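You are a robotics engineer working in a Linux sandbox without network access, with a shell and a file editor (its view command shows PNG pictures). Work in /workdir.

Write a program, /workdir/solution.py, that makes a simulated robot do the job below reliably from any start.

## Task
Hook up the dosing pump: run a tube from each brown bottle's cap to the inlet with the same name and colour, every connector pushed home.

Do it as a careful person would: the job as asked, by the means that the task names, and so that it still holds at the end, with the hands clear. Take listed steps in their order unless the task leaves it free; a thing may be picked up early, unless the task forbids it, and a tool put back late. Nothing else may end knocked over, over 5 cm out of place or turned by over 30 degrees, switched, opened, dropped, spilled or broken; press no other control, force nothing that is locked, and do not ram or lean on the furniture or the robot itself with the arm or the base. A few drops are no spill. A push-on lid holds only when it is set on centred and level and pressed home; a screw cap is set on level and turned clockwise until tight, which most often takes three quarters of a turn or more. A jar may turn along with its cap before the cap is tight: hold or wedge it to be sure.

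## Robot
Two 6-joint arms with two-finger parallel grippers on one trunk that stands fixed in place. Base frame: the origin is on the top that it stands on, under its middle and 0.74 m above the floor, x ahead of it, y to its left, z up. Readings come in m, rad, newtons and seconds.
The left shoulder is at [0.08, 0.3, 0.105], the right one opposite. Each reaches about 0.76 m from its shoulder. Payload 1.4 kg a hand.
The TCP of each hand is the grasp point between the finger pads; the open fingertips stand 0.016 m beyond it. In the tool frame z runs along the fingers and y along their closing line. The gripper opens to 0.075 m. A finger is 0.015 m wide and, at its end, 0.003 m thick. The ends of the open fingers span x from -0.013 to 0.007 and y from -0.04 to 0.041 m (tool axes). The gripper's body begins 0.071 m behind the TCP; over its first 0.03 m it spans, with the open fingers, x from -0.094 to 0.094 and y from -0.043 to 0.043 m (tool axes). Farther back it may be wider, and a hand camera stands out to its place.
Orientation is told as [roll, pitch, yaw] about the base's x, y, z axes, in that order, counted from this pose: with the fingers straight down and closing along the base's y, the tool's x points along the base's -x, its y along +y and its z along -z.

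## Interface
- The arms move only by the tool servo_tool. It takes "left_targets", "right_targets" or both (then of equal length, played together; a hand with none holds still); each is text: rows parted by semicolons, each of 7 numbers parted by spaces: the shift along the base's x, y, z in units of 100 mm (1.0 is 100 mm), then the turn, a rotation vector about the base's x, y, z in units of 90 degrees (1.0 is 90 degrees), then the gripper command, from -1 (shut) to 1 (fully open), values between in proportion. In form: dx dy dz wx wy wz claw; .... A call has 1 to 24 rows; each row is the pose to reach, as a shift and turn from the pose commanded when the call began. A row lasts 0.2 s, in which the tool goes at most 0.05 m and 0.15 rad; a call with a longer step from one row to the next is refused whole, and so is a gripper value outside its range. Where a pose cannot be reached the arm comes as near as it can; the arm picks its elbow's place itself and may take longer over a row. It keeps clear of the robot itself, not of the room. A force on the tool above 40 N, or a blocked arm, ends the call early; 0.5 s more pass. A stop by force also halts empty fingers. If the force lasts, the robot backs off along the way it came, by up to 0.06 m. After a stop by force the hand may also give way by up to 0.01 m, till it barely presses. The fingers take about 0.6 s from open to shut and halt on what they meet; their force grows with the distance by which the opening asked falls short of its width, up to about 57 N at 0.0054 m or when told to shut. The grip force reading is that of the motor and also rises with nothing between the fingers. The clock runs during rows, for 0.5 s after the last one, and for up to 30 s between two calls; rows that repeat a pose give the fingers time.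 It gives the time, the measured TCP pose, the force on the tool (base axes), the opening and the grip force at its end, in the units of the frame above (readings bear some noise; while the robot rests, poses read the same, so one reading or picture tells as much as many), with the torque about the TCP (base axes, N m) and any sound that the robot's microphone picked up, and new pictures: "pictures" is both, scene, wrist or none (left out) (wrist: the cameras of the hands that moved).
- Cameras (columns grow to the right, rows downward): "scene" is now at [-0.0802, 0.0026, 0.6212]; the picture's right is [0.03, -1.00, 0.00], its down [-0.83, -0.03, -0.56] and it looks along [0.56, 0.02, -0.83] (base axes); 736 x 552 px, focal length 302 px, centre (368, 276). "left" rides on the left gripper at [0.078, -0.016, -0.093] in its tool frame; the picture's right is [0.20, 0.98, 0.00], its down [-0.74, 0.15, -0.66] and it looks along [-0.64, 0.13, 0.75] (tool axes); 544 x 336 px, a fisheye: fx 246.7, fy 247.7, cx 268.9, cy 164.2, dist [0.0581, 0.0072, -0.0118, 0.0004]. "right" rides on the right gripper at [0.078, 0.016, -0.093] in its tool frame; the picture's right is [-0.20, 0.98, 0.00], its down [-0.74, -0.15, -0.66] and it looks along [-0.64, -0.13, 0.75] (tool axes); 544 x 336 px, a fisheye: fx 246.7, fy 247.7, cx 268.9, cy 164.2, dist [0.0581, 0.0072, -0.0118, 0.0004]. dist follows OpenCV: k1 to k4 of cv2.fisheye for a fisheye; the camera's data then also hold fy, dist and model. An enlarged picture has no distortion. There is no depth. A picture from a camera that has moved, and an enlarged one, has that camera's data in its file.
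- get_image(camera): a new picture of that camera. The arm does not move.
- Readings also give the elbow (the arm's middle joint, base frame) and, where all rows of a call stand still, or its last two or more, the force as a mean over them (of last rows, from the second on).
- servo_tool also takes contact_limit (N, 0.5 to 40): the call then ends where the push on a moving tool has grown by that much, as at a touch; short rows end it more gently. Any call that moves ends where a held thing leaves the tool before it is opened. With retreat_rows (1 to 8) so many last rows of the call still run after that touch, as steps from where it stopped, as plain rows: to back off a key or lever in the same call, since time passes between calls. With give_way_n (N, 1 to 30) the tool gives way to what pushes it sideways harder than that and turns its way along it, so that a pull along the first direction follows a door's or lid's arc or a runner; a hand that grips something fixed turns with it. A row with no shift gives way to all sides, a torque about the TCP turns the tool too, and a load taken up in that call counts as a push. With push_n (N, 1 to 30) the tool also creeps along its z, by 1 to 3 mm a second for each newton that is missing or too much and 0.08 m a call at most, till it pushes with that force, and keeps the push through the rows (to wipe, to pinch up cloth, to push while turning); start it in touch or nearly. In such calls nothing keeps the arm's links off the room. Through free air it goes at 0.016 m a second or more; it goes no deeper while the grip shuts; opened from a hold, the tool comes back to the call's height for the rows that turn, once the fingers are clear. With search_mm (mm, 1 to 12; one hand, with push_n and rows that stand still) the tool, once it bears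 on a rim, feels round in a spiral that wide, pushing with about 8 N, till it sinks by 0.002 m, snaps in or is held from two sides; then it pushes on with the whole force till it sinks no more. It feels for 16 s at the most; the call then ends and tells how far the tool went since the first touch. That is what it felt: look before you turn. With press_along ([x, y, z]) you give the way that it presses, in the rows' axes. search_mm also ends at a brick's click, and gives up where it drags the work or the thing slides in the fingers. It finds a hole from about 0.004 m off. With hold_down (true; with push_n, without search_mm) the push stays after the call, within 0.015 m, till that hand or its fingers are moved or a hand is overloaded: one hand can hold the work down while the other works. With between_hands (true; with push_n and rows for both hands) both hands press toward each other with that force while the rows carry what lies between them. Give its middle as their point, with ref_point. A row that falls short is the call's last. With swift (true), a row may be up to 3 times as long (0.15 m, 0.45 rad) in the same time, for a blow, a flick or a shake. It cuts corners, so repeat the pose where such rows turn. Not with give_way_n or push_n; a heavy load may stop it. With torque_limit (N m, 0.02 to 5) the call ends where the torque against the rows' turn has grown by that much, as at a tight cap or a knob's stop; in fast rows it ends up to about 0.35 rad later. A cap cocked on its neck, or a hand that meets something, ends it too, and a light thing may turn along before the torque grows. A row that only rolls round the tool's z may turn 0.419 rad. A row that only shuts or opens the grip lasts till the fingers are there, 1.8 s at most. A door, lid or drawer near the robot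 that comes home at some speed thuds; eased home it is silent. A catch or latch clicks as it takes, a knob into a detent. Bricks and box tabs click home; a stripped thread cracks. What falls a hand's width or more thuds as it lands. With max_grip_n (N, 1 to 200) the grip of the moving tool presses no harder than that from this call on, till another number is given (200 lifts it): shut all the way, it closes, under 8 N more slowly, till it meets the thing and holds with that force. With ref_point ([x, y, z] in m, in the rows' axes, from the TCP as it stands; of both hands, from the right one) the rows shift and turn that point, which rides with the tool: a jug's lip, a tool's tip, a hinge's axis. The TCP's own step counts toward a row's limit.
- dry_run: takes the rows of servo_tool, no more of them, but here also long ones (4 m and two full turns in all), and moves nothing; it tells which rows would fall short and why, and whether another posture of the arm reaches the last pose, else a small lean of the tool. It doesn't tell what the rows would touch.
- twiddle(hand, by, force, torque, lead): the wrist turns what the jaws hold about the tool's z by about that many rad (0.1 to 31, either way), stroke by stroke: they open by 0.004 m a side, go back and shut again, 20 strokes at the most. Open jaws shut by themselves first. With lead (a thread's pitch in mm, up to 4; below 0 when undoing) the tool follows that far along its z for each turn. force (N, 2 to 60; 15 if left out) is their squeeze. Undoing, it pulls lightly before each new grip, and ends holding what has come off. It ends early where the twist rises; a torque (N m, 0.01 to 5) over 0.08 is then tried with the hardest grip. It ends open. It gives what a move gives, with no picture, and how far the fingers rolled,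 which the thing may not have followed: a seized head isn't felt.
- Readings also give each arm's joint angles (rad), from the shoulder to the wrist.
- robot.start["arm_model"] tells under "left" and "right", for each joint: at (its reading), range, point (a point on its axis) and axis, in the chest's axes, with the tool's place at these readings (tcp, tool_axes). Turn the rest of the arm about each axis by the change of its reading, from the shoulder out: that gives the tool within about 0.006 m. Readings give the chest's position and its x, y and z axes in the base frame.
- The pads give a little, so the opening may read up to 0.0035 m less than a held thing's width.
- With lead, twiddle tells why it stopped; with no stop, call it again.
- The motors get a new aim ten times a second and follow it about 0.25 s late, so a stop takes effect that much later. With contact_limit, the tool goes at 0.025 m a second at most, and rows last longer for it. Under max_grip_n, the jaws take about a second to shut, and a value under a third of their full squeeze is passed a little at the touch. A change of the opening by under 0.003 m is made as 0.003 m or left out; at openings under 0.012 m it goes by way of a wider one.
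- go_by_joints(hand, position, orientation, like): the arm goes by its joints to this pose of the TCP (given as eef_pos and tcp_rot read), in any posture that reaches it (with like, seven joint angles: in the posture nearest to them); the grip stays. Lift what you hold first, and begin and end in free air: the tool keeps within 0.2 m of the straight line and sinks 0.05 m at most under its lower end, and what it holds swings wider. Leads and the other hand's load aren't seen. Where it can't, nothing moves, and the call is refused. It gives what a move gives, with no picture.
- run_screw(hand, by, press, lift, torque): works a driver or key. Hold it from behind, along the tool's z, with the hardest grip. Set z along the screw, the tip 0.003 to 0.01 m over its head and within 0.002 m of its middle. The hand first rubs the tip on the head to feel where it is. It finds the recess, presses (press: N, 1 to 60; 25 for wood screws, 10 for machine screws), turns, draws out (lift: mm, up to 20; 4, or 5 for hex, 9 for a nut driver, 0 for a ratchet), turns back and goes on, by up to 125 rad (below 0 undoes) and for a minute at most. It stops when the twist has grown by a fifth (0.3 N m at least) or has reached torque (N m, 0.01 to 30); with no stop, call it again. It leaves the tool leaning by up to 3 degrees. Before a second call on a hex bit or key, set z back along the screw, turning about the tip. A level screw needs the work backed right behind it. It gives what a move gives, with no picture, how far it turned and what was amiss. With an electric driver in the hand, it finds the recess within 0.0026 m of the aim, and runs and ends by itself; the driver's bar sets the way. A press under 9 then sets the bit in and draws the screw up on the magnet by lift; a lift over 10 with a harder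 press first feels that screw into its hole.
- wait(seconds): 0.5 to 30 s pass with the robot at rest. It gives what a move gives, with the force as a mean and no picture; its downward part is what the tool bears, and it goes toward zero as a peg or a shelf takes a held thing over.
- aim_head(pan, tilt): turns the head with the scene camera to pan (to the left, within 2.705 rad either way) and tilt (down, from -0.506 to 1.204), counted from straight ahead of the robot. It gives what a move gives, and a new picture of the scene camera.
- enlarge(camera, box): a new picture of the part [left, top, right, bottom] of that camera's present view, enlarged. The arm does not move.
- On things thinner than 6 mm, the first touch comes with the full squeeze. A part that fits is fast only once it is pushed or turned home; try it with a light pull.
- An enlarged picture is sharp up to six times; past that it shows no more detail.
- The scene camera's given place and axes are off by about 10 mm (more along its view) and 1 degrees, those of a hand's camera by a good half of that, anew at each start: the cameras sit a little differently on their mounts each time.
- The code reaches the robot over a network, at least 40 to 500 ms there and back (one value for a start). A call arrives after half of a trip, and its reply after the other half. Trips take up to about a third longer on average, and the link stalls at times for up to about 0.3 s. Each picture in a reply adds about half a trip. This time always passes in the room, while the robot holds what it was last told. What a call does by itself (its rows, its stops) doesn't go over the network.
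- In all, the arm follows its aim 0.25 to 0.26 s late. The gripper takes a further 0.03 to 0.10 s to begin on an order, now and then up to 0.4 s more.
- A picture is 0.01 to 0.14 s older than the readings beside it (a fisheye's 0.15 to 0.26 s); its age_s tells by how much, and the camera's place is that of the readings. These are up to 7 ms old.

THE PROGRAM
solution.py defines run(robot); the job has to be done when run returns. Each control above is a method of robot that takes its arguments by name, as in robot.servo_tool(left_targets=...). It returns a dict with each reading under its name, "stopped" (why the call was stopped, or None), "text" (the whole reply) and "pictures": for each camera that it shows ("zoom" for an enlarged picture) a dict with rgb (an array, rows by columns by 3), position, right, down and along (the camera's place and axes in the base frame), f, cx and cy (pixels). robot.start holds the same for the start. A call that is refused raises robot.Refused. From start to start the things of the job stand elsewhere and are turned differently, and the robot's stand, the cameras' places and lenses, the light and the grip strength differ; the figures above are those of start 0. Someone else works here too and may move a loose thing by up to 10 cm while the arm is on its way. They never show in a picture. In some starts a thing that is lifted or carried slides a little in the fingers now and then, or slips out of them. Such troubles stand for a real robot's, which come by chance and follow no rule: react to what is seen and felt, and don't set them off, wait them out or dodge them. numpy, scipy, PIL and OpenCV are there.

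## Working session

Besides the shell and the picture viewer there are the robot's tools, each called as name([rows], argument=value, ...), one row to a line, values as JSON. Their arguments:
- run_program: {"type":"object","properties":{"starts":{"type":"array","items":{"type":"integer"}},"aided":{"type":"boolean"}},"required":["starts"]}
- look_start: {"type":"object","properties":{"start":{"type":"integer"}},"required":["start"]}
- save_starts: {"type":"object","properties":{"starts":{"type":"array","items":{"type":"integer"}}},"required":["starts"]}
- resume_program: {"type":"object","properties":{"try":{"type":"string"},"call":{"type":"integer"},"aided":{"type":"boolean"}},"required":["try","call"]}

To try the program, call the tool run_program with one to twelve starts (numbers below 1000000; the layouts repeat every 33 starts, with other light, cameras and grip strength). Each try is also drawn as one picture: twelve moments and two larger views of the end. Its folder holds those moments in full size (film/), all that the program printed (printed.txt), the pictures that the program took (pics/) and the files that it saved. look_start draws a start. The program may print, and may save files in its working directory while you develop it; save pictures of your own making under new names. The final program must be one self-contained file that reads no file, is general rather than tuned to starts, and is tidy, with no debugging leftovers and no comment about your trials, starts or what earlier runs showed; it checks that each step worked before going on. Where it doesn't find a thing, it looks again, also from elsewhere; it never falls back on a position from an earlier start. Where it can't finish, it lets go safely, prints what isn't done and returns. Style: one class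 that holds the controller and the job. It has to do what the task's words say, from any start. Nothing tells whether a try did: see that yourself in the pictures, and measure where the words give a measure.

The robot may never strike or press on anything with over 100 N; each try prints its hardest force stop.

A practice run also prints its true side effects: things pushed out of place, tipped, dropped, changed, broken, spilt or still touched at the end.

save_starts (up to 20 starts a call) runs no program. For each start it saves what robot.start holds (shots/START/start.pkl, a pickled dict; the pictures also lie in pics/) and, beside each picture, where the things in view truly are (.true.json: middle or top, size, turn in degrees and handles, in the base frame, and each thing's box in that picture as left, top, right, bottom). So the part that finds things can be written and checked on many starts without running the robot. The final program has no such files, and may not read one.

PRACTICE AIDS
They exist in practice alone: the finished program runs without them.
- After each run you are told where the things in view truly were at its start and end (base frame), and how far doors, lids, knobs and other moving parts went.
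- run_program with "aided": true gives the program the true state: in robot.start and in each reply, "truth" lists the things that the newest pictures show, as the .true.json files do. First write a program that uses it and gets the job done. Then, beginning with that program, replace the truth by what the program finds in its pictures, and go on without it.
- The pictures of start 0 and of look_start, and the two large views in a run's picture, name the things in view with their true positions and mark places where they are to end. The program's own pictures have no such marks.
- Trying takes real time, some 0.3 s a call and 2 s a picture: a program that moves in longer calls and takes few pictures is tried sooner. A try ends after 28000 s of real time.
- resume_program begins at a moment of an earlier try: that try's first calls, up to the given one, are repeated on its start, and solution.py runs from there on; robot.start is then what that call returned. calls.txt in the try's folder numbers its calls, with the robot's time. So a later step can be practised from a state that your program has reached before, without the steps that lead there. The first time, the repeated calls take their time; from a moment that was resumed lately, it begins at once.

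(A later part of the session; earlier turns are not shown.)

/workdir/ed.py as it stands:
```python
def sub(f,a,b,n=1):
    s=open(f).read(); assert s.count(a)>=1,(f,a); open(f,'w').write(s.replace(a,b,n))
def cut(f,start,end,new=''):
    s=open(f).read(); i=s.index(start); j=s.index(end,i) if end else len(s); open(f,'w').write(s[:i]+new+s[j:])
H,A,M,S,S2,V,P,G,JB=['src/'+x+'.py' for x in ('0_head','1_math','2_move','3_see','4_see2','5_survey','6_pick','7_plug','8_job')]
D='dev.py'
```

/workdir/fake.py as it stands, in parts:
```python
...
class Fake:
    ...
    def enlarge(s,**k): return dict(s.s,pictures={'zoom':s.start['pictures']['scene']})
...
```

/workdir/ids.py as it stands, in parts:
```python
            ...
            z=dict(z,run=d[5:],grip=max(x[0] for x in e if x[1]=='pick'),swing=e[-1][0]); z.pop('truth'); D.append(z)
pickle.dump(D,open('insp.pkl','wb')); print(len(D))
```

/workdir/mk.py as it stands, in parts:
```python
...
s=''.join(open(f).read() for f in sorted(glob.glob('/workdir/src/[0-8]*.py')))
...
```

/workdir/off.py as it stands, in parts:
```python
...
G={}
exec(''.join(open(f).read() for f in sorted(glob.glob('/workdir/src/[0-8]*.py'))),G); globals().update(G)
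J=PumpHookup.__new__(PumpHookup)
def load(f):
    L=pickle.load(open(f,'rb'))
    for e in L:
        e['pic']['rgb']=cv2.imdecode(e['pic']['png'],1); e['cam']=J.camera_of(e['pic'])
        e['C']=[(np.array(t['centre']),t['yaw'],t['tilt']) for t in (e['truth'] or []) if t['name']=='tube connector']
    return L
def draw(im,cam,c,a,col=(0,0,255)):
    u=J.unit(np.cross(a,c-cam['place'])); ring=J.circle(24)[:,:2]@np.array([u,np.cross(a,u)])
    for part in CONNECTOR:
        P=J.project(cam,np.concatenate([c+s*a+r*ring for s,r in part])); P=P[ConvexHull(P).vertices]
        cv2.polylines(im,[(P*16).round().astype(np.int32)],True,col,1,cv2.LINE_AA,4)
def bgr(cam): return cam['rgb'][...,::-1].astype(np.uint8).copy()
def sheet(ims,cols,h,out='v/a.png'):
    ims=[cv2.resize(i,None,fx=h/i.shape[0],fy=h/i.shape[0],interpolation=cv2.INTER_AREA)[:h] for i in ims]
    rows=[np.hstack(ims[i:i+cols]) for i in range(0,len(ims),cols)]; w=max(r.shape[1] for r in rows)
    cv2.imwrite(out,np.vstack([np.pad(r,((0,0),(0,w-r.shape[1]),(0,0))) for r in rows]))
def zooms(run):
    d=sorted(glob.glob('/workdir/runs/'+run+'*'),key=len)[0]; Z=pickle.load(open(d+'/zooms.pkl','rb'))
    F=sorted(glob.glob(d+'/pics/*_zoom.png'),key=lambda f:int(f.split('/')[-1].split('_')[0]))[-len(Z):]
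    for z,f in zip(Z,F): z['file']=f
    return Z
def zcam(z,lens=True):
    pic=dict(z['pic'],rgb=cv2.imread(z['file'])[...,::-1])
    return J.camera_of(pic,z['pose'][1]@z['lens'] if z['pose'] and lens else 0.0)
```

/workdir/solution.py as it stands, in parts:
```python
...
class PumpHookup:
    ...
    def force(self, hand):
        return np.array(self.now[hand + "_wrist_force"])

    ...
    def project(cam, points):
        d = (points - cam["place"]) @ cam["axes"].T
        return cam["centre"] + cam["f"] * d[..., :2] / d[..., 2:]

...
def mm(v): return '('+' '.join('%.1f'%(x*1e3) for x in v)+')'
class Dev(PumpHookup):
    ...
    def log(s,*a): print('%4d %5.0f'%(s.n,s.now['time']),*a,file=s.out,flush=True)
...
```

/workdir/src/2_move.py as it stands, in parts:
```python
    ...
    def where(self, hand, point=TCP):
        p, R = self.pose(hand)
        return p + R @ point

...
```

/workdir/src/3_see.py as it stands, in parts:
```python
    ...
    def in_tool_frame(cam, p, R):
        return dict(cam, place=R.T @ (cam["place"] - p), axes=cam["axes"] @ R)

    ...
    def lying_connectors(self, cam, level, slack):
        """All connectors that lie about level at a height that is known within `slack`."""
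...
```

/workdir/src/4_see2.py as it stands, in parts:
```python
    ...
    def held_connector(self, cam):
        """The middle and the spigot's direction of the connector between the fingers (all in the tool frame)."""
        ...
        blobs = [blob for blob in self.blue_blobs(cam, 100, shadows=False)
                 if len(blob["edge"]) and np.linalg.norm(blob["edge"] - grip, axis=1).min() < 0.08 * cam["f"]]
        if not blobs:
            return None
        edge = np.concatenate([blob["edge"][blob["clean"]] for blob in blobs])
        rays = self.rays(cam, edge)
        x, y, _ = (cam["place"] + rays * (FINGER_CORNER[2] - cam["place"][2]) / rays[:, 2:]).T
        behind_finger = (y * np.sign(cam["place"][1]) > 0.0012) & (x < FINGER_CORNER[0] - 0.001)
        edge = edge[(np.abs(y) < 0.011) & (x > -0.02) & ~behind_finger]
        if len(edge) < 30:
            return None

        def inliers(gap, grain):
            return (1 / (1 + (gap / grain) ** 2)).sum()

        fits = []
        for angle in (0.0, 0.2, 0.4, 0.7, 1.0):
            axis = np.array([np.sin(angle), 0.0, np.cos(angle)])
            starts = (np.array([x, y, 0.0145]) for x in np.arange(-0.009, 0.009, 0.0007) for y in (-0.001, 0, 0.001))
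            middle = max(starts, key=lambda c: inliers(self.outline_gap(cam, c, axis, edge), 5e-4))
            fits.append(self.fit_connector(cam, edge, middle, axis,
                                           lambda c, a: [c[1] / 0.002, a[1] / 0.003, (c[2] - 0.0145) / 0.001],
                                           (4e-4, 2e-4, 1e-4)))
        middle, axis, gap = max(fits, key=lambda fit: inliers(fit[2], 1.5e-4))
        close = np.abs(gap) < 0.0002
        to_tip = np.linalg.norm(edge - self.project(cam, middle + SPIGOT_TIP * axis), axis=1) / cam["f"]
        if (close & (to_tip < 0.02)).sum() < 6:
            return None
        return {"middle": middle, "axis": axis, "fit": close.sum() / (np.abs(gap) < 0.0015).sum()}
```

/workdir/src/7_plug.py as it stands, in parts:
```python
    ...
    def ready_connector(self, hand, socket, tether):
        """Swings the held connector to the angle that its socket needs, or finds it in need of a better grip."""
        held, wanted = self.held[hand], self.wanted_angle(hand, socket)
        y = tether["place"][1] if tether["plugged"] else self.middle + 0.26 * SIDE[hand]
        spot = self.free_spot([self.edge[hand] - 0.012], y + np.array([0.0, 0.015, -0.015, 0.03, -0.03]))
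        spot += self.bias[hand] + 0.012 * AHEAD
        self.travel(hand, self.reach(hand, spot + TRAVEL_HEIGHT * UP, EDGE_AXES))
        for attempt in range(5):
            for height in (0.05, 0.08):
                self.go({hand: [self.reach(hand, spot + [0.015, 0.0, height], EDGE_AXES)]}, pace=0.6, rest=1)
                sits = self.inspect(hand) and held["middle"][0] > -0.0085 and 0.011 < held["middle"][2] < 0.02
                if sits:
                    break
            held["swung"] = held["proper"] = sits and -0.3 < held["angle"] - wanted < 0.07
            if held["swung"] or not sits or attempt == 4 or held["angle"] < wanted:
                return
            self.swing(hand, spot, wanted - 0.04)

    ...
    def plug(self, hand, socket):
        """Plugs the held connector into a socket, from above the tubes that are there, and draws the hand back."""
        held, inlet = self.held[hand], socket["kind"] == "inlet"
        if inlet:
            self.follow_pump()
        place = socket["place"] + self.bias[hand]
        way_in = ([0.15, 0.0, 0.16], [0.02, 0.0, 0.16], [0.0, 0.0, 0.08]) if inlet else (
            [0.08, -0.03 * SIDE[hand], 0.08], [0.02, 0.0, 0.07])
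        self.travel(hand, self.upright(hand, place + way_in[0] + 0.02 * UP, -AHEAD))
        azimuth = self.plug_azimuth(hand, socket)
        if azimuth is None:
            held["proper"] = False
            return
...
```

View /workdir/v/a.png

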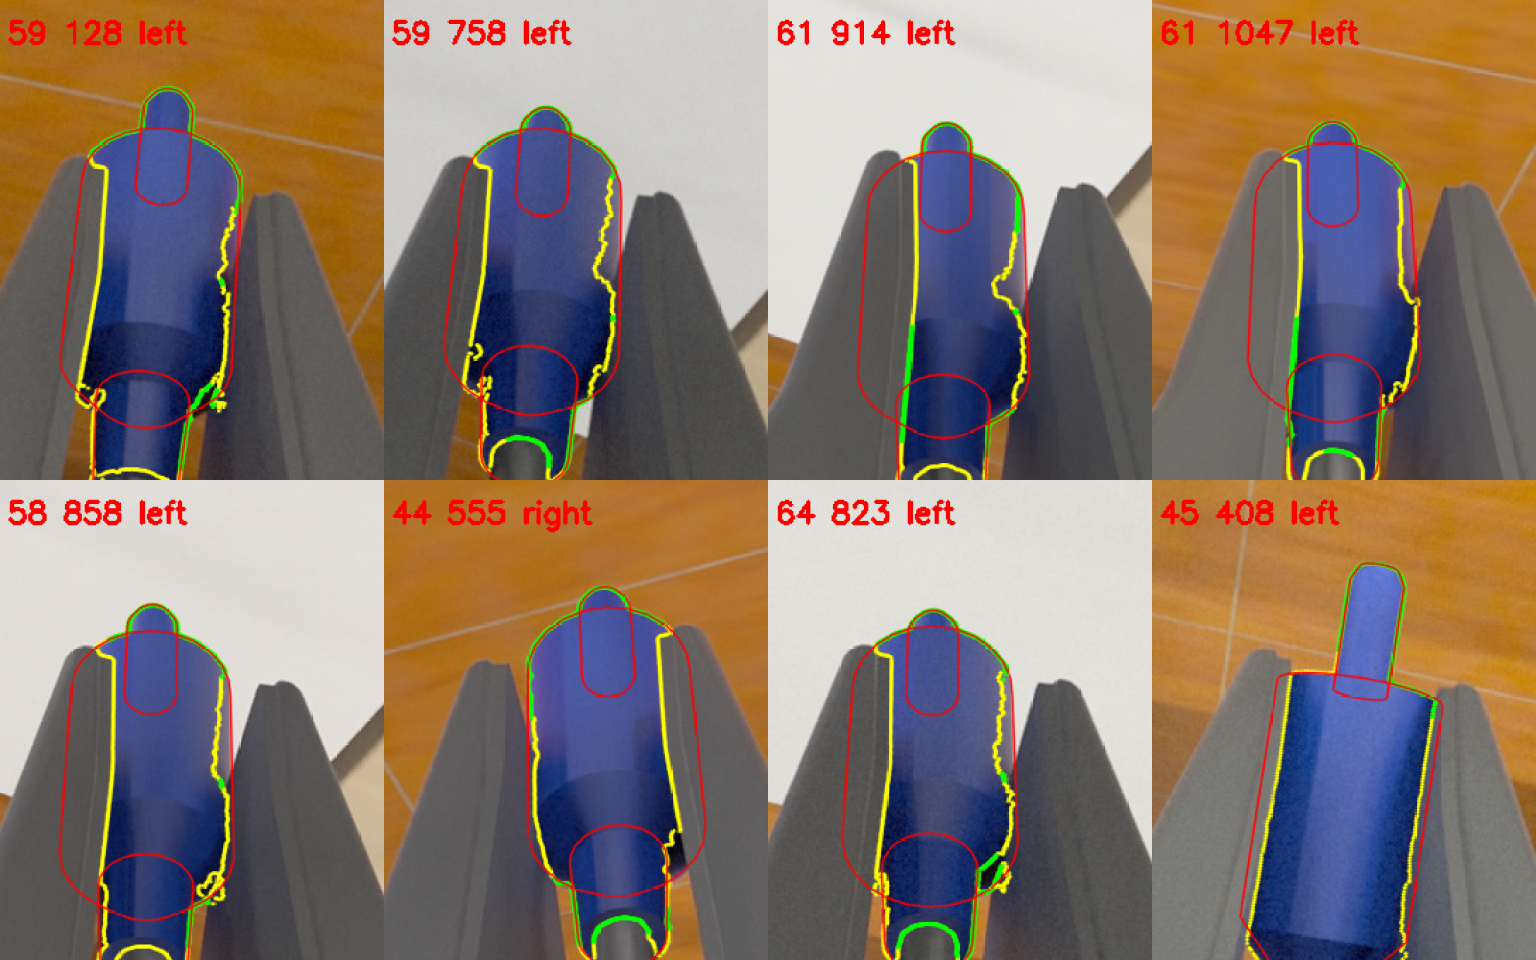

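```bash
cd /workdir && cat > iv.py <<'EOF'
# iv.py srcdir tag [a=b ...] : run held_connector on the dataset
import sys,pickle,glob,os
os.environ['OMP_NUM_THREADS']='1'
import off,numpy as np
from off import *
code=''.join(open(f).read() for f in sorted(glob.glob(sys.argv[1]+'/[0-8]*.py')))
for a in sys.argv[3:]:
    x,y=a.split('=>'); assert x in code,x; code=code.replace(x,y)
G={}; exec(code,G); K=G['PumpHookup'].__new__(G['PumpHookup'])
D=[z for z in pickle.load(open('insp.pkl','rb')) if z['run'][:3]!='058']; R=[]
for z in D:
    f=K.held_connector(J.in_tool_frame(zcam(z),*z['pose'])); R.append(dict(run=z['run'],n=z['n'],h=z['h'],grip=z['grip'],swing=z['swing'],f=f))
pickle.dump(R,open('iv_%s.pkl'%sys.argv[2],'wb'))
EOF
cat > ic.py <<'EOF'
import sys,pickle,numpy as np,collections
np.set_printoptions(precision=2,suppress=True,linewidth=170)
for t in sys.argv[1:]:
    R=pickle.load(open('iv_%s.pkl'%t,'rb')); ok=[r for r in R if r['f'] and r['f']['fit']>=0.55]
    print(t,len(R),'ok',len(ok),'failed',[(r['run'][2]+r['run'][9:],r['n']) for r in R if r not in ok] if 0 else [(r['run'][2]+'/'+r['run'][9:],r['n']) for r in R if not(r['f'] and r['f']['fit']>=0.55)])
    v=lambda r:np.r_[r['f']['middle']*1e3,np.degrees(np.arctan2(r['f']['axis'][0],r['f']['axis'][2])),(r['f']['middle']+0.018*r['f']['axis'])[1]*1e3]
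    g=collections.defaultdict(list); y=collections.defaultdict(list)
    for r in ok: g[r['run'],r['h'],r['swing']].append(r); y[r['run'],r['h']].append(v(r)[4])
    d=[(v(a[i+1])-v(a[i]),a[i+1]) for a in g.values() for i in range(len(a)-1)]
    A=np.abs([x[0] for x in d]); print('  pairs',len(A),'50',np.percentile(A,50,0),'90',np.percentile(A,90,0),'98',np.percentile(A,98,0))
    print('  worst',[(r['run'][2]+'/'+r['run'][9:],r['n'],x.round(1).tolist()) for x,r in d if abs(x[3])>3 or abs(x[2])>2])
    print('  tip y spread',np.percentile([np.std(a) for a in y.values()],[50,90,100]))
    V=np.array([v(r) for r in ok]); b=V[:,3]>40
    print('  big mz',np.percentile(V[b,2],[0,2,10,50,90,98,100]),'small mz',np.percentile(V[~b,2],[0,2,10,50,90,98,100]),'fit',np.percentile([r['f']['fit'] for r in ok],[0,2,10,50]))
EOF
(python3 iv.py src_062 old & python3 iv.py src n15; wait; python3 iv.py src n20 '0.15 * (beyond=>0.2 * (beyond' & python3 iv.py src nall '0.15 * (beyond=>2 * (beyond'; wait); python3 ic.py old n15 n20 nall
```

```text
Still running in the background as job /tmp/bash_jobs.1000/8cf88cadfd97 (pid 10554).
```

```bash
cat /tmp/bash_jobs.1000/8cf88cadfd97/stdout /tmp/bash_jobs.1000/8cf88cadfd97/stderr | cut -c1-700
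```

```text
old 627 ok 620 failed [('3/44', 198), ('3/59', 806), ('3/59', 813), ('3/59', 815), ('3/61', 914), ('3/61', 1047), ('3/61', 1049)]
  pairs 201 50 [0.36 0.23 0.56 0.3  0.23] 90 [0.86 0.58 1.24 0.82 0.53] 98 [1.19 0.93 1.74 2.72 0.8 ]
  worst [('2/44', 401, [1.2, 1.0, -0.9, -3.0, 0.1]), ('3/56', 365, [0.5, -0.2, -2.0, 1.1, -0.4]), ('3/59', 808, [11.9, 0.6, -1.7, 67.4, -1.0]), ('3/61', 1239, [0.0, -0.5, -0.1, 3.6, -0.7])]
  tip y spread [0.33 0.44 0.49]
  big mz [11.32 11.85 12.48 13.51 14.5  15.51 16.61] small mz [12.86 13.59 14.28 15.37 16.41 17.1  18.46] fit [0.56 0.64 0.75 0.85]
n15 627 ok 620 failed [('3/42', 132), ('3/56', 365), ('3/59', 132), ('3/59', 806), ('3/59', 808), ('3/59', 813), ('3/59', 815)]
  pairs 202 50 [0.33 0.22 0.45 0.27 0.22] 90 [0.86 0.5  1.28 0.62 0.49] 98 [1.26 0.71 1.75 1.69 0.73]
  worst [('2/54', 232, [-1.3, 0.1, 2.0, -0.2, 0.1]), ('3/58', 242, [-1.4, -0.1, 2.2, 0.5, -0.1]), ('3/58', 396, [-1.5, 0.0, 2.1, 0.6, 0.0]), ('3/58', 647, [-0.7, -0.0, 2.0, 0.4, -0.0]), ('3/60', 523, [-0.5, 0.4, 0.7, 6.2, 0.4]), ('3/61', 1239, [0.0, -0.5, 0.1, 3.2, -0.6]), ('3/63', 179, [-0.4, 0.1, 0.6, 3.2, 0.1]), ('3/65', 165, [-0.5, 0.7, 0.5, 5.4, 0.6])]
  tip y spread [0.26 0.36 0.44]
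  big mz [10.43 10.76 11.5  12.59 14.11 15.5  17.05] small mz [10.99 12.51 13.57 15.02 16.56 17.23 18.99] fit [0.64 0.75 0.81 0.92]
n20 627 ok 619 failed [('3/42', 132), ('3/56', 365), ('3/59', 132), ('3/59', 806), ('3/59', 808), ('3/59', 813), ('3/59', 815), ('3/61', 330)]
  pairs 202 50 [0.36 0.21 0.5  0.3  0.22] 90 [1.   0.52 1.28 0.69 0.5 ] 98 [1.53 0.69 2.09 2.06 0.72]
  worst [('2/45', 713, [-1.5, 0.2, 2.1, 1.4, 0.1]), ('2/45', 474, [2.1, 0.0, -3.3, -28.5, 0.0]), ('3/56', 164, [-1.4, 0.6, 2.0, 0.3, 0.6]), ('3/58', 242, [-1.4, -0.1, 2.2, 0.5, -0.1]), ('3/58', 396, [-1.7, -0.0, 2.5, 0.6, -0.0]), ('3/58', 647, [-0.7, -0.0, 2.0, 0.3, -0.0]), ('3/60', 523, [-0.5, 0.4, 0.7, 6.4, 0.3]), ('3/61', 1239, [0.1, -0.5, 0.0, 3.2, -0.6]), ('3/63', 714, [-2.1, -0.0, 3.2, 1.4, -0.1]), ('3/65', 165, [-0.2, 0.7, 0.1, 3.5, 0.6])]
  tip y spread [0.26 0.37 0.44]
  big mz [10.57 11.02 11.79 12.79 14.23 15.7  17.03] small mz [11.97 12.92 13.89 15.16 16.57 17.18 18.97] fit [0.56 0.65 0.7  0.81]
nall 627 ok 570 failed [('2/42', 336), ('2/42', 692), ('2/44', 594), ('2/44', 705), ('2/45', 365), ('2/45', 367), ('2/45', 429), ('2/46', 342), ('2/46', 671), ('2/47', 697), ('2/50', 388), ('2/50', 686), ('2/53', 351), ('2/53', 405), ('2/53', 506), ('2/53', 705), ('2/54', 772), ('2/55', 773), ('3/42', 132), ('3/42', 333), ('3/42', 723), ('3/44', 328), ('3/56', 365), ('3/56', 661), ('3/57', 697), ('3/58', 345), ('3/58', 389), ('3/58', 604), ('3/58', 733), ('3/58', 793), ('3/58', 858), ('3/59', 128), ('3/59', 132), ('3/59', 673), ('3/59', 758), ('3/59', 806), ('3/59', 808), ('3/59', 813), ('3/59', 815), ('3/60', 139), ('3/60', 652), ('3/61', 330), ('3/61', 858), ('3/61', 914), ('3/61', 916), (
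  pairs 173 50 [0.38 0.21 0.55 0.3  0.22] 90 [1.   0.47 1.42 0.85 0.48] 98 [1.62 0.69 2.48 1.93 0.67]
  worst [('2/44', 401, [1.8, 0.1, -2.6, -1.5, 0.0]), ('2/47', 585, [-1.0, -0.2, 2.0, 0.2, -0.2]), ('2/47', 766, [2.3, -0.5, -3.1, -0.6, -0.6]), ('2/54', 192, [-1.6, 0.0, 2.4, 0.3, 0.1]), ('3/44', 814, [1.3, 0.8, -2.6, -1.1, 0.6]), ('3/58', 647, [-0.8, -0.1, 2.4, 0.2, -0.1]), ('3/60', 523, [-0.4, 0.4, 0.5, 6.4, 0.3]), ('3/61', 1239, [-0.2, -0.4, 0.6, 3.1, -0.5]), ('3/63', 714, [-2.3, 0.0, 3.6, 1.8, -0.1]), ('3/64', 200, [-1.2, -0.1, 0.8, 3.4, -0.3])]
  tip y spread [0.25 0.37 0.44]
  big mz [11.26 11.52 12.13 12.96 14.76 17.69 18.4 ] small mz [12.39 13.1  14.03 15.26 16.75 17.44 18.96] fit [0.55 0.56 0.61 0.71]
```

```bash
cd /workdir && python3 ie.py 4 480 063_start42:132 063_start56:365 063_start59:132 063_start60:523 063_start65:165 063_start61:1239 063_start63:179 063_start58:242 | cut -c1-80
```

```text
    [ 7.   0.2 14.5] 15.8 -0.1 52.0
    [ 7.   0.5 14. ] 62.0 -0.3 274.0
    [ 7.   0.5 14. ] 62.0 -0.3 274.0
    [ 7.   0.5 14. ] 62.0 -0.3 274.0
    [ 7.   0.5 14. ] 62.0 -0.3 274.0
    [ 0.1 -1.6 15.1] 0.5 0.0 65.0
    [ 8.4 -1.7 14.3] 16.3 -0.0 45.0
    [ 7.1 -1.9 13.9] 45.1 0.0 54.0
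    [ 7.1 -1.9 13.9] 45.0 0.0 54.0
    [ 0.4 -1.  14.9] 59.9 -0.1 45.0
063_start56 365 [ 0.1 -1.6 15.1] 0.5 0.49
    [ 6.5 -0.5 15.1] 2.5 -0.1 48.0
    [ 9.  -0.2 14.7] 21.6 -0.1 51.0
    [ 5.2 -0.1 13.4] 63.0 -0.2 221.0
    [ 5.2 -0.1 13.4] 63.0 -0.2 221.0
    [ 5.2 -0.1 13.4] 63.0 -0.2 221.0
    [ 0.6  0.5 16.9] 21.8 0.3 319.0
    [ 0.6  0.5 16.9] 21.8 0.3 319.0
    [ 0.6  0.5 16.9] 21.8 0.3 319.0
    [ 0.6  0.5 16.9] 21.8 0.3 319.0
    [ 0.6  0.5 16.9] 21.8 0.3 319.0
063_start60 523 [ 0.6  0.5 16.9] 21.8 0.81
    [ 0.1 -0.7 15.8] 32.3 0.2 270.0
    [ 0.1 -0.7 15.8] 32.3 0.2 270.0
    [ 0.1 -0.7 15.8] 32.3 0.2 270.0
    [ 0.1 -0.7 15.8] 32.3 0.2 270.0
    [ 0.1 -0.7 15.8] 32.3 0.2 270.0
063_start65 165 [ 0.1 -0.7 15.8] 32.3 0.85
    [-1.5  0.  16.7] 15.2 -0.2 269.0
    [-1.5  0.  16.7] 15.2 -0.2 269.0
    [-1.5  0.  16.7] 15.2 -0.2 269.0
    [-1.5  0.  16.7] 15.2 -0.2 269.0
    [ 1.3  1.3 14.3] 60.9 0.1 96.0
063_start61 1239 [-1.5  0.  16.7] 15.2 0.86
    [-0.1 -1.8 17.4] 26.3 0.1 283.0
    [-0.1 -1.8 17.4] 26.3 0.1 283.0
    [-0.1 -1.8 17.4] 26.3 0.1 283.0
    [-0.1 -1.8 17.4] 26.3 0.1 283.0
    [ 3.5 -1.3 14.4] 61.3 -0.1 66.0
063_start63 179 [-0.1 -1.8 17.4] 26.3 0.86
    [-0.8 -0.2 14.8] 23.2 0.0 255.0
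    [-0.8 -0.2 14.8] 23.2 0.0 255.0
    [-0.8 -0.2 14.8] 23.2 0.0 255.0
    [-0.8 -0.2 14.8] 23.2 0.0 255.0
    [-0.8 -0.2 14.8] 23.2 0.0 255.0
063_start58 242 [-0.8 -0.2 14.8] 23.2 0.81
```

View /workdir/v/a.png

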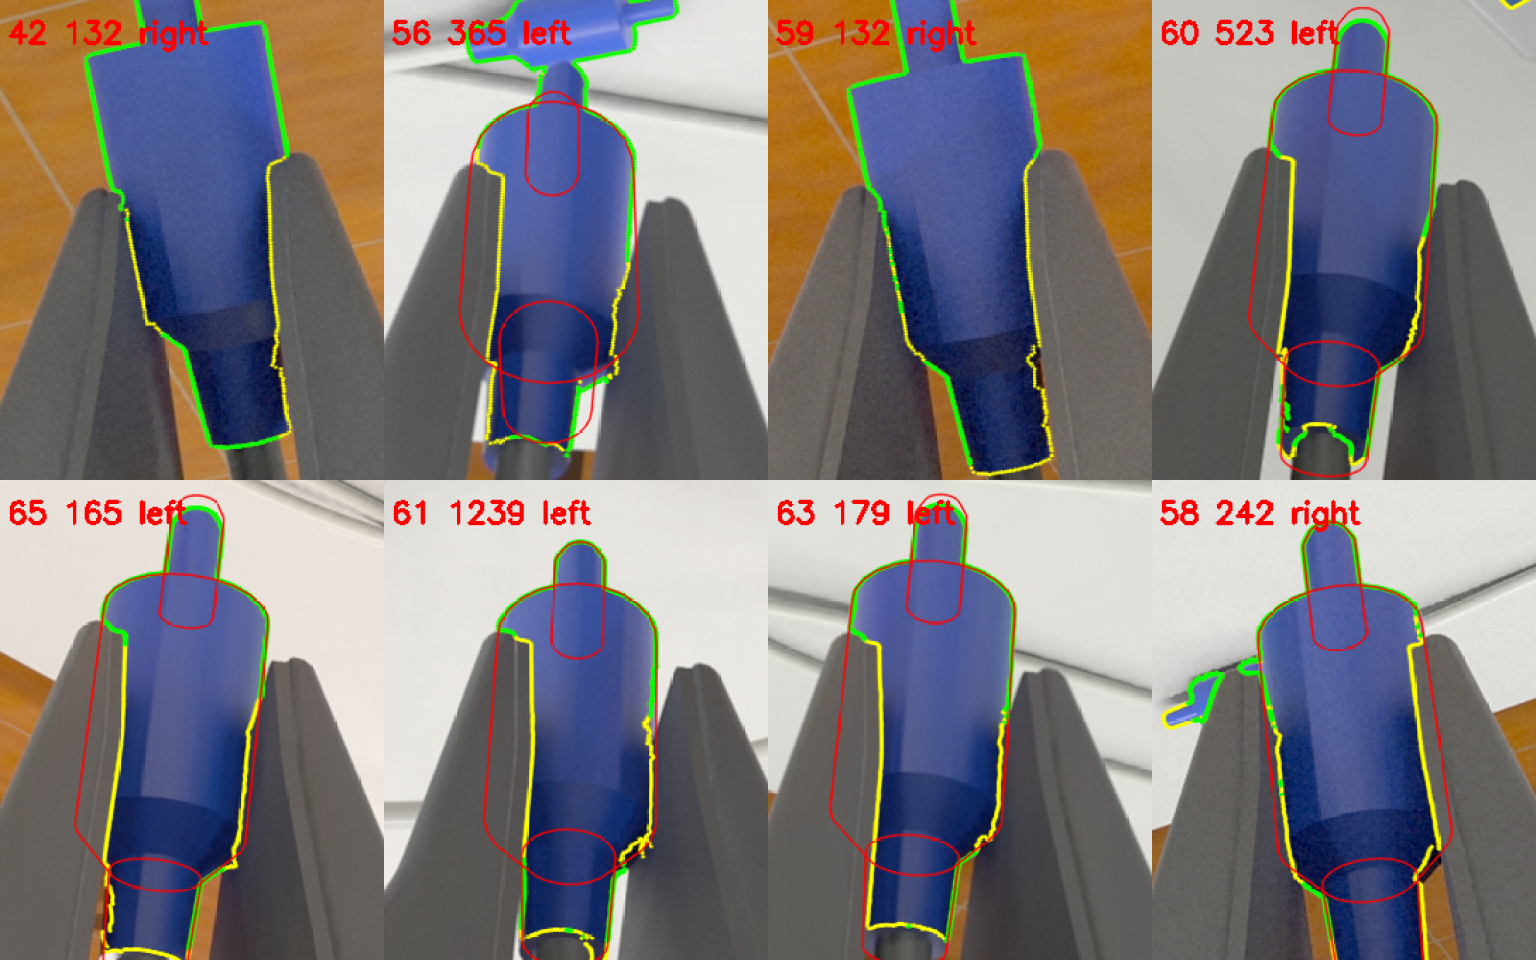

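```bash
cd /workdir && python3 - <<'EOF'
from ed import *
sub(S2,'''        edge = edge[(np.abs(y) < 0.011) & (x > -0.02) & ~behind_finger]
        if len(edge) < 30:
            return None
''','''        own = (np.abs(y) < 0.009) & (x > -0.02) & ~behind_finger
        if own.sum() < 30:
            return None
        edge = np.repeat(edge[own], np.where(x[own] > x[own].max() - 0.001, 5, 1), 0)
''')
sub(S2,'a[1] / 0.003','a[1] / 0.005')
sub(G,'0.011 < held["middle"][2]','0.01 < held["middle"][2]')
EOF
python3 ie.py 4 480 063_start42:132 063_start56:365 063_start59:132,758 063_start60:523 063_start65:165 063_start61:914 063_start63:179  | cut -c1-80 | grep -v '^   '; python3 iv.py src w5; python3 ic.py w5
```

```text
063_start42 132 [ 6.1  0.4 15. ] 58.2 0.98
063_start56 365 [ 0.3 -1.1 14.9] 59.9 0.33
063_start59 132 [ 4.7 -0.1 13.4] 58.1 0.92
063_start59 758 [-1.7 -2.  14.8] 7.0 0.95
063_start60 523 [ 1.6  0.2 15.4] 15.9 0.91
063_start65 165 [ 0.7 -0.8 14.9] 26.2 0.97
063_start61 914 [-4.7  0.3 15.2] 7.2 0.83
063_start63 179 [ 0.3 -1.9 16.8] 21.6 0.96
w5 627 ok 621 failed [('2/42', 692), ('3/44', 198), ('3/56', 365), ('3/59', 806), ('3/59', 808), ('3/59', 813)]
  pairs 202 50 [0.3  0.21 0.39 0.25 0.22] 90 [0.83 0.48 0.99 0.47 0.49] 98 [1.18 0.65 1.42 0.8  0.72]
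  worst [('3/58', 242, [-1.3, -0.1, 2.1, 0.6, -0.1]), ('3/58', 396, [-1.4, 0.0, 2.1, 0.5, 0.0]), ('3/59', 815, [13.6, 0.1, 0.2, 67.5, 0.0]), ('3/61', 1239, [0.0, -0.5, 0.0, 3.4, -0.6])]
  tip y spread [0.28 0.37 0.46]
  big mz [10.58 10.96 11.62 12.74 14.21 15.57 17.1 ] small mz [12.06 12.66 13.74 14.91 16.15 16.93 18.29] fit [0.72 0.81 0.86 0.94]
```

View /workdir/v/a.png

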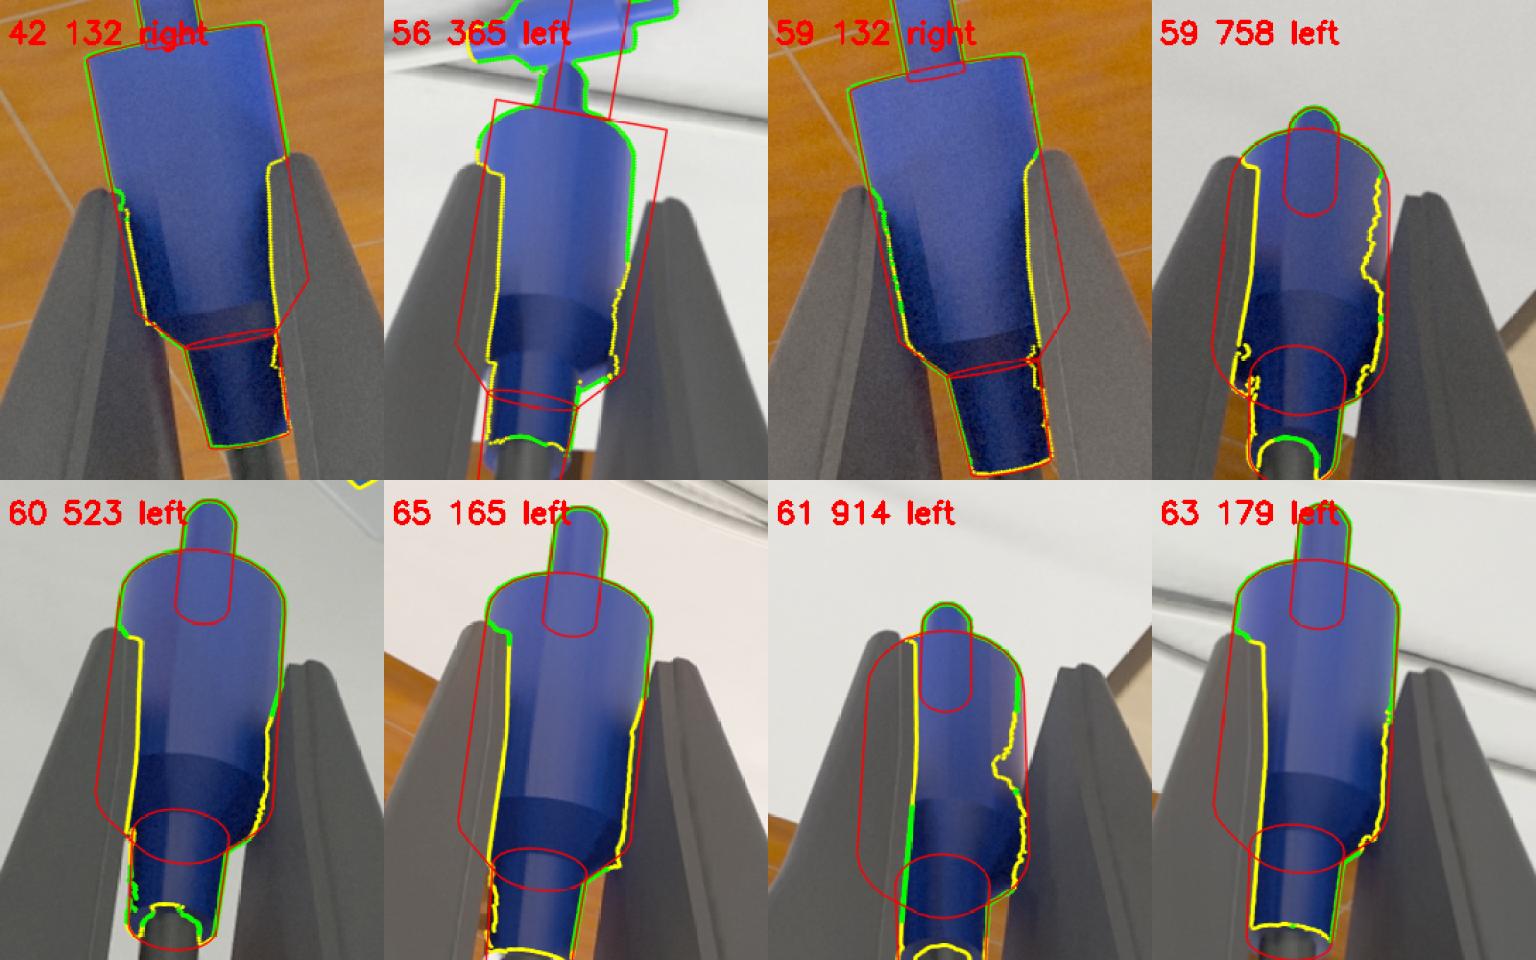

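```bash
cd /workdir && python3 - <<'EOF'
from off import *
Z=zooms('063_start61'); ims=[]
for z in Z:
    if 669<=z['n']<=683:
        cam=zcam(z); im=bgr(cam)
        C=J.lying_connectors(cam,0.006 if z['h']=='scene' else 0.01,0.0005 if z['h']=='scene' else 0.005) if z['caller']!=['follow_pump'] else []
        for c in C: draw(im,cam,c['middle'],c['axis'])
        print(z['n'],z['h'],z['caller'],[((c['middle']*1e3).round(),np.degrees(np.arctan2(c['axis'][1],c['axis'][0])).round(),round(c['fit'],2)) for c in C],z['pose'] and (z['pose'][0],z['pose'][1][:,0]),[(t['centre'],t['yaw']) for t in z['truth'] or [] if t['name']=='tube connector' and t['centre'][2]<0.03])
        cv2.putText(im,'%d %s'%(z['n'],z['h']),(5,30),0,1,(0,0,255),2)
        if z['caller']!=['follow_pump']: ims.append(im)
sheet(ims,3,420)
EOF
```

```text
669 scene ['follow_pump'] [] None [([0.415, -0.268, 0.006], 6.0), ([0.371, 0.224, 0.006], -177.0)]
670 scene ['survey'] [(array([185.,  36.,   6.]), np.float64(10.0), np.float64(0.52)), (array([190.,  94.,   6.]), np.float64(-161.0), np.float64(0.59)), (array([211., 270.,   6.]), np.float64(-129.0), np.float64(0.37)), (array([350., 230.,   6.]), np.float64(-61.0), np.float64(0.45))] None [([0.415, -0.268, 0.006], 6.0), ([0.371, 0.224, 0.006], -177.0)]
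671 scene ['survey'] [(array([181., -22.,   6.]), np.float64(178.0), np.float64(0.56)), (array([185.,  36.,   6.]), np.float64(11.0), np.float64(0.48)), (array([ 213., -230.,    6.]), np.float64(-41.0), np.float64(0.4)), (array([ 401., -263.,    6.]), np.float64(-82.0), np.float64(0.98))] None [([0.415, -0.268, 0.006], 6.0), ([0.371, 0.224, 0.006], -177.0)]
674 left ['pick'] [(array([370., 221.,   9.]), np.float64(93.0), np.float64(1.0))] (array([0.3621, 0.2303, 0.0843]), array([ 0.4246, -0.775 ,  0.468 ])) [([0.415, -0.268, 0.006], 6.0), ([0.371, 0.224, 0.006], -177.0)]
681 scene ['follow_pump'] [] None [([0.415, -0.268, 0.006], 6.0), ([0.374, 0.225, 0.006], -175.0), ([0.299, 0.323, 0.007], -139.0)]
682 scene ['survey'] [(array([185.,  36.,   6.]), np.float64(11.0), np.float64(0.56)), (array([190.,  94.,   6.]), np.float64(-161.0), np.float64(0.59)), (array([286., 332.,   6.]), np.float64(141.0), np.float64(0.96)), (array([361., 232.,   6.]), np.float64(94.0), np.float64(1.0))] None [([0.415, -0.268, 0.006], 6.0), ([0.374, 0.225, 0.006], -175.0), ([0.299, 0.323, 0.007], -139.0)]
683 scene ['survey'] [(array([181., -22.,   6.]), np.float64(179.0), np.float64(0.55)), (array([185.,  37.,   6.]), np.float64(16.0), np.float64(0.47)), (array([ 210., -227.,    6.]), np.float64(146.0), np.float64(0.4)), (array([ 401., -263.,    6.]), np.float64(-82.0), np.float64(0.98))] None [([0.415, -0.268, 0.006], 6.0), ([0.374, 0.225, 0.006], -175.0), ([0.299, 0.323, 0.007], -139.0)]
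```

View /workdir/v/a.png

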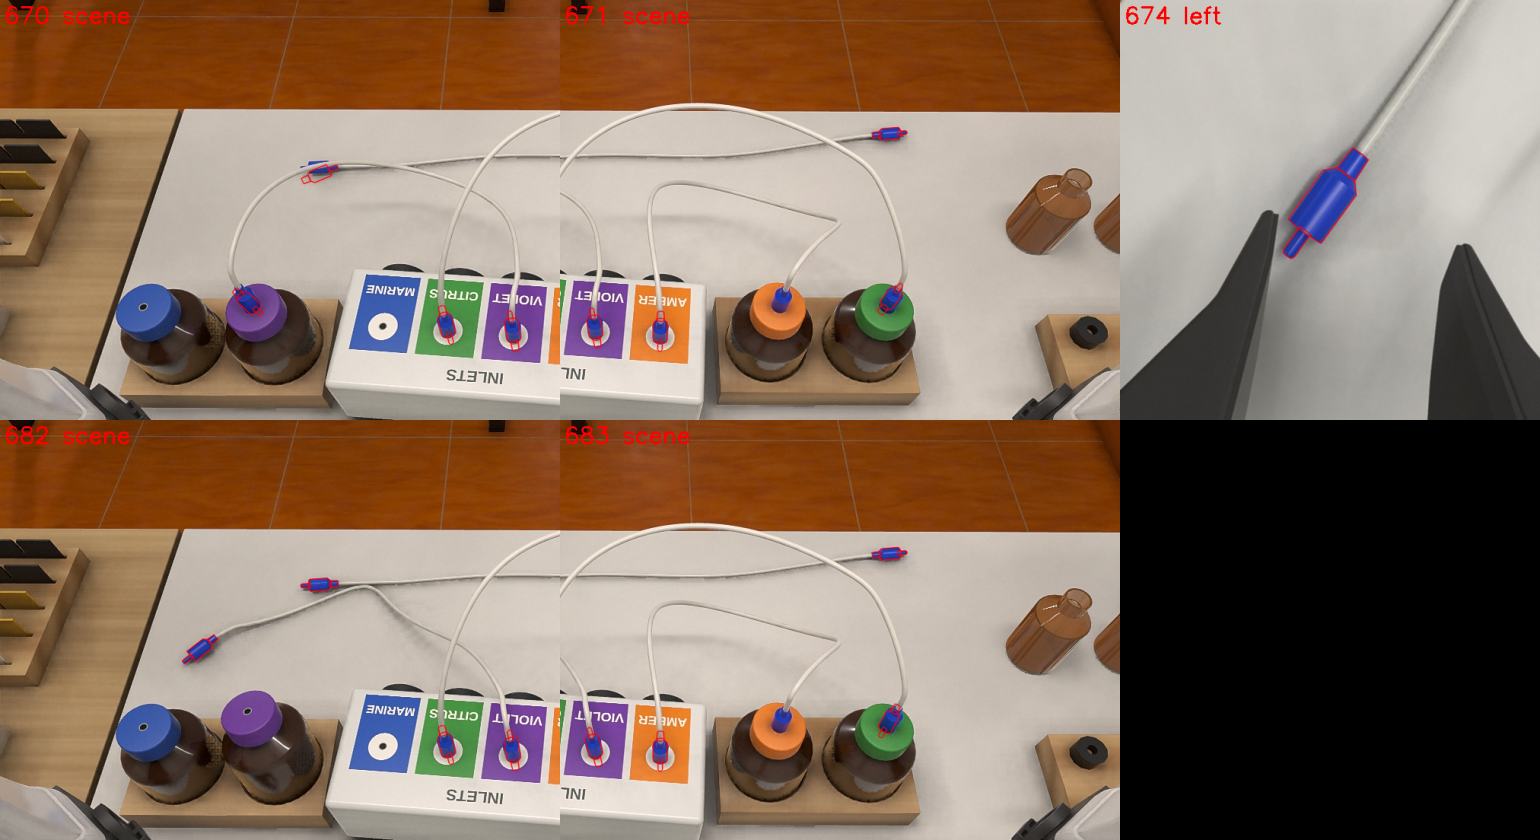

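```bash
cd /workdir && cat > hz.py <<'EOF'
# hz.py run : history of heights of plugged connectors
import sys,glob,pickle,numpy as np
for d in sorted(glob.glob('runs/%s*'%sys.argv[1])):
    Z=pickle.load(open(d+'/zooms.pkl','rb')); H={}
    for z in Z:
        for t in z['truth'] or []:
            c=t['centre']
            if t['name']=='tube connector' and c[0]<0.27 and (0.084<c[2]<0.091 and -0.06<c[1]<0.16 or 0.111<c[2]<0.118 and not -0.06<c[1]<0.16) and t['tilt']<12:
                k=round((c[1]+0.025)/0.05) if c[2]<0.1 else ('c',round(c[1],1)); h=H.setdefault(k,[]); v=(round(c[2]*1e3),t['tilt'])
                if not h or h[-1][1]!=v: h.append((z['n'],v))
    print(d[5:],' | '.join(' '.join('%d:%d/%d'%(n,*v) for n,v in h) for k,h in H.items() if any(v[0] not in(86,113) for n,v in h)))
EOF
python3 hz.py 063 | cut -c1-420; python3 - <<'EOF'
import pickle
Z=pickle.load(open('/workdir/runs/063_start56/zooms.pkl','rb'))
print([t for t in Z[-1]['truth'] if 'connector' in t['name']][0]); print({t['name'] for z in Z for t in z['truth'] or []})
EOF
```

```text
063_start42 
063_start44 234:113/4 242:113/3 261:113/2 684:114/2
063_start56 533:87/4 544:87/3 548:88/3 575:88/2 715:88/1
063_start57 767:87/3 779:87/2
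063_start58 242:87/3 288:87/2 345:87/1 858:87/2 | 647:87/3 679:87/2 821:87/1
063_start59 758:86/2 815:89/10 826:89/3
063_start60 737:87/3 794:87/2
063_start61 450:86/1 681:87/4 708:88/4 722:89/4 755:90/4 1165:86/1
063_start62 
063_start63 
063_start64 670:114/4 | 865:114/5
063_start65 195:86/3 211:86/2 235:87/2 256:87/1
{'name': 'tube connector', 'centre': [0.143, 0.021, 0.086], 'size': [0.012, 0.012, 0.036], 'yaw': -78.0, 'tilt': 1, 'foot_top_z': [0.068, 0.104]}
{'thumb nut', 'funnel bridge', 'feed tube', 'tube connector', 'violet feed bottle', 'dosing pump', 'divider rack', 'amber feed bottle', 'black divider', 'yellow divider', 'catch bottle', 'square post', 'marine feed bottle', 'grooved liner', 'citrus feed bottle', 'scent card'}
```

```bash
cd /workdir && cat xw.py; cat x4.py; cat mk.py; ls runs/063_start56/state_* | tr '\n' ' '; awk '$1>=524 && $1<=560' runs/063_start56/log.txt | cut -c1-170 | head -30
```

```text
# watch: a head picture after every travelling move
_call=Dev.call
def watching(s,control,**k):
    r=_call(s,control,**k)
    w=[x.name for x in traceback.extract_stack()]
    if control=='servo_tool' and not {'press','settle','swing','bear_down','insert'}&set(w):
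        z=s.robot.enlarge(camera='scene',box=[190,150,550,420])
        P=[(t['centre'],t['yaw']) for t in z.get('truth') or [] if 'pump' in t['name']]
        s.log('  watch',P,mm(s.where('left')),mm(s.where('right')),s.force('left'),s.force('right'))
        cv2.imwrite('w_%04d.jpg'%s.n,np.asarray(z['pictures']['zoom']['rgb'])[...,::-1])
    return r
Dev.call=watching
_play=PumpHookup.play
def play_short(s,paths,**k):
    if max(map(len,paths.values()))>2:
        for i in range(max(map(len,paths.values()))-1):
            st=_play(s,{h:[p[min(i,len(p)-1)],p[min(i+1,len(p)-1)]] for h,p in paths.items()},**k)
            if st: return st
        return None
    return _play(s,paths,**k)
PumpHookup.play=play_short
def _run(s):
    h='left'; s.opening[h]=0; socket=s.pairs[3][0]
    def look(tag):
        z=s.robot.enlarge(camera='scene',box=[130,130,400,380])
        s.log(tag,mm(s.where(h)),s.force(h),[(t['centre'],t['tilt']) for t in z['truth'] if t['name']=='tube connector' and t['centre'][1]>0.28])
        cv2.imwrite('w_%04d.jpg'%s.n,np.asarray(z['pictures']['zoom']['rgb'])[...,::-1])
    place=socket['place']+s.bias[h]
    way=([0.08,-0.03,0.08],[0.02,0,0.07])
    path=[s.reach(h,place+o,s.plug_axes(h,np.pi,UP),s.held[h]['tip']) for o in way]
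    s.held[h]=None; s.grip(h,0.03); look('open')
    s.shift(h,0.025*UP,pace=0.4); look('up')
    for q in path[::-1]: s.go({h:[q]},pace=0.7); look('back')
    q0=s.joints(h)
    for q in np.linspace(q0,[0.9,-0.1,1.5,1.0,0,0],5)[1:]: s.go({h:[q]}); look('park')
Dev.run=_run
# usage: mk.py [final] [state=path] [stop=n] [extra=file]
import sys,glob,base64
a=dict((x.split('=')+[1])[:2] for x in sys.argv[1:])
s=''.join(open(f).read() for f in sorted(glob.glob('/workdir/src/[0-8]*.py')))
if 'final' not in a:
    d=open('/workdir/dev.py').read()
    if 'state' in a: d=d.replace('STATE=None','STATE=%r'%base64.b64encode(open(a['state'],'rb').read()).decode())
    if 'stop' in a: d=d.replace('STOP_AFTER=None','STOP_AFTER='+a['stop'])
    s+=d
    if 'extra' in a: s+=open(a['extra']).read()
open('/workdir/solution.py','w').write(s); compile(s,'solution.py','exec'); print('built',len(s.split('\n')))
runs/063_start56/state_110.pkl runs/063_start56/state_132.pkl runs/063_start56/state_157.pkl runs/063_start56/state_200.pkl runs/063_start56/state_235.pkl runs/063_start56/state_253.pkl runs/063_start56/state_279.pkl runs/063_start56/state_302.pkl runs/063_start56/state_326.pkl runs/063_start56/state_359.pkl runs/063_start56/state_400.pkl runs/063_start56/state_417.pkl runs/063_start56/state_444.pkl runs/063_start56/state_467.pkl runs/063_start56/state_492.pkl runs/063_start56/state_527.pkl runs/063_start56/state_564.pkl runs/063_start56/state_585.pkl runs/063_start56/state_613.pkl runs/063_start56/state_63.pkl runs/063_start56/state_636.pkl runs/063_start56/state_661.pkl runs/063_start56/state_740.pkl runs/063_start56/state_786.pkl runs/063_start56/state_80.pkl  524   777     press 1 tip (-1.4 -1.1 -8.3) F [-0.4  0.8  2.8] rot [-1.  -0.   0.2]
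 524   777   insert True
 527   782 --- step 17
 530   792 plug right cap (184.7 -208.3 104.0) az 210
 533   796   inspect right True ('(0.5 0.6 15.8)', 9.3, -1.2, 0.89) w 0.0103
 535   798   sight right cap guess (172.7 -201.0 104.8) ('(-0.1 -1.2 1.5)', [3.6, 0.3])
 538   800   sight right cap guess (175.3 -202.0 106.4) ('(-3.3 1.6 0.8)', [3.8, -0.2])
 541   803   sight right cap guess (173.1 -200.5 107.0) ('(0.1 -0.0 -0.2)', [3.7, -0.1])
 541   803     tip-hole (6.1 4.6 8.3) true (184.0 -190.0 129.0) yaw -38.0 tilt 3
 543   806    FORCE [ 0.6  0.  -0.4] [0.7 0.3 7.1] ['align', 'bear_down', 'bear_down']
 543   806     bear_down True from (-0.8 0.6 18.3) to (-0.8 0.5 11.2) F [0.7 0.3 7.1]
 544   806   sight right cap guess (173.7 -200.5 106.4) ('(-0.4 0.1 0.0)', [3.8, -0.3])
 544   806   aligned; tip moved (-1.0 -0.2 1.8) tip-hole (7.7 4.9 -0.5) q [ 0.63 -0.38  2.05  1.35  0.04  0.1 ] true (184.0 -190.0 122.0) yaw -38.0 tilt 3
 548   810   sight right cap guess (173.4 -200.4 106.4) ('(-1.3 0.2 0.3)', [3.8, -0.2])
 548   810     tip-hole (1.2 -0.2 5.5) true (177.0 -195.0 128.0) yaw -39.0 tilt 3
 552   814     set_on True 4 0.7,0.6,6 -0.2,0.6,6 -0.2,0.2,3 0.5,-0.3,-0
 552   814     on hole (0.5 -0.3 -1.1) F [0.  0.3 2.5]
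 553   815     press 6 tip (-0.2 -0.1 -1.6) F [0.9 0.6 3.7] rot [-0.2 -0.1 -0.1]
 554   817     press 11 tip (0.5 0.1 -3.5) F [-0.5 -0.3  9.7] rot [-0.2 -0.1  0.1]
 555   818    TXT heard: snap
 555   818     press 15 tip (-0.1 -0.1 -8.2) F [-1.5 -0.4 12.8] rot [-0.4  0.5  0.1]
 556   819     press 5 tip (-1.1 -0.0 -8.0) F [1.5 2.1 2.6] rot [-0.1  0.4  0.2]
 556   819   insert True
```

```bash
cd /workdir && cat > xs.py <<'EOF'

# watch the plugged connector after each call from the snap on
_call=Dev.call
def watching(s,control,**k):
    r=_call(s,control,**k)
    if 'snap' in r['text']: s.watching=1
    if control=='servo_tool' and getattr(s,'watching',0):
        px=s.project(s.head,np.array([0.14,0.075,0.088]))
        z=s.robot.enlarge(camera='scene',box=[int(px[0]-45),int(px[1]-35),int(px[0]+45),int(px[1]+35)])
        P=[(t['centre'],t['tilt'],t['foot_top_z']) for t in z.get('truth') or [] if 'connector' in t['name'] and abs(t['centre'][1]-0.072)<0.01 and t['centre'][0]<0.2]
        s.log('  watch',P,mm(s.where('left')),s.now['left_width'],mm(s.where('right')),s.force('left'),s.force('right'))
        cv2.imwrite('w_%04d.png'%s.n,np.asarray(z['pictures']['zoom']['rgb'])[...,::-1])
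    return r
Dev.call=watching
EOF
mv src src_new && cp -r src_062 src && python3 mk.py state=runs/063_start56/state_492.pkl stop=18 extra=xs.py; rm -r src; mv src_new src; grep -n "steps" solution.py | tail -5
```

```text
built 1487
1000:        for _ in range(steps):
1354:    n=0; truth=None; steps=0; depth=0
1459:        pickle.dump(d,open('state_%d.pkl'%s.n,'wb')); s.log('--- step',s.steps)
1461:        if STOP_AFTER is not None and s.steps>=STOP_AFTER: raise KeyboardInterrupt
1462:        s.steps+=1; s.tr=None; s.sharing=False
```

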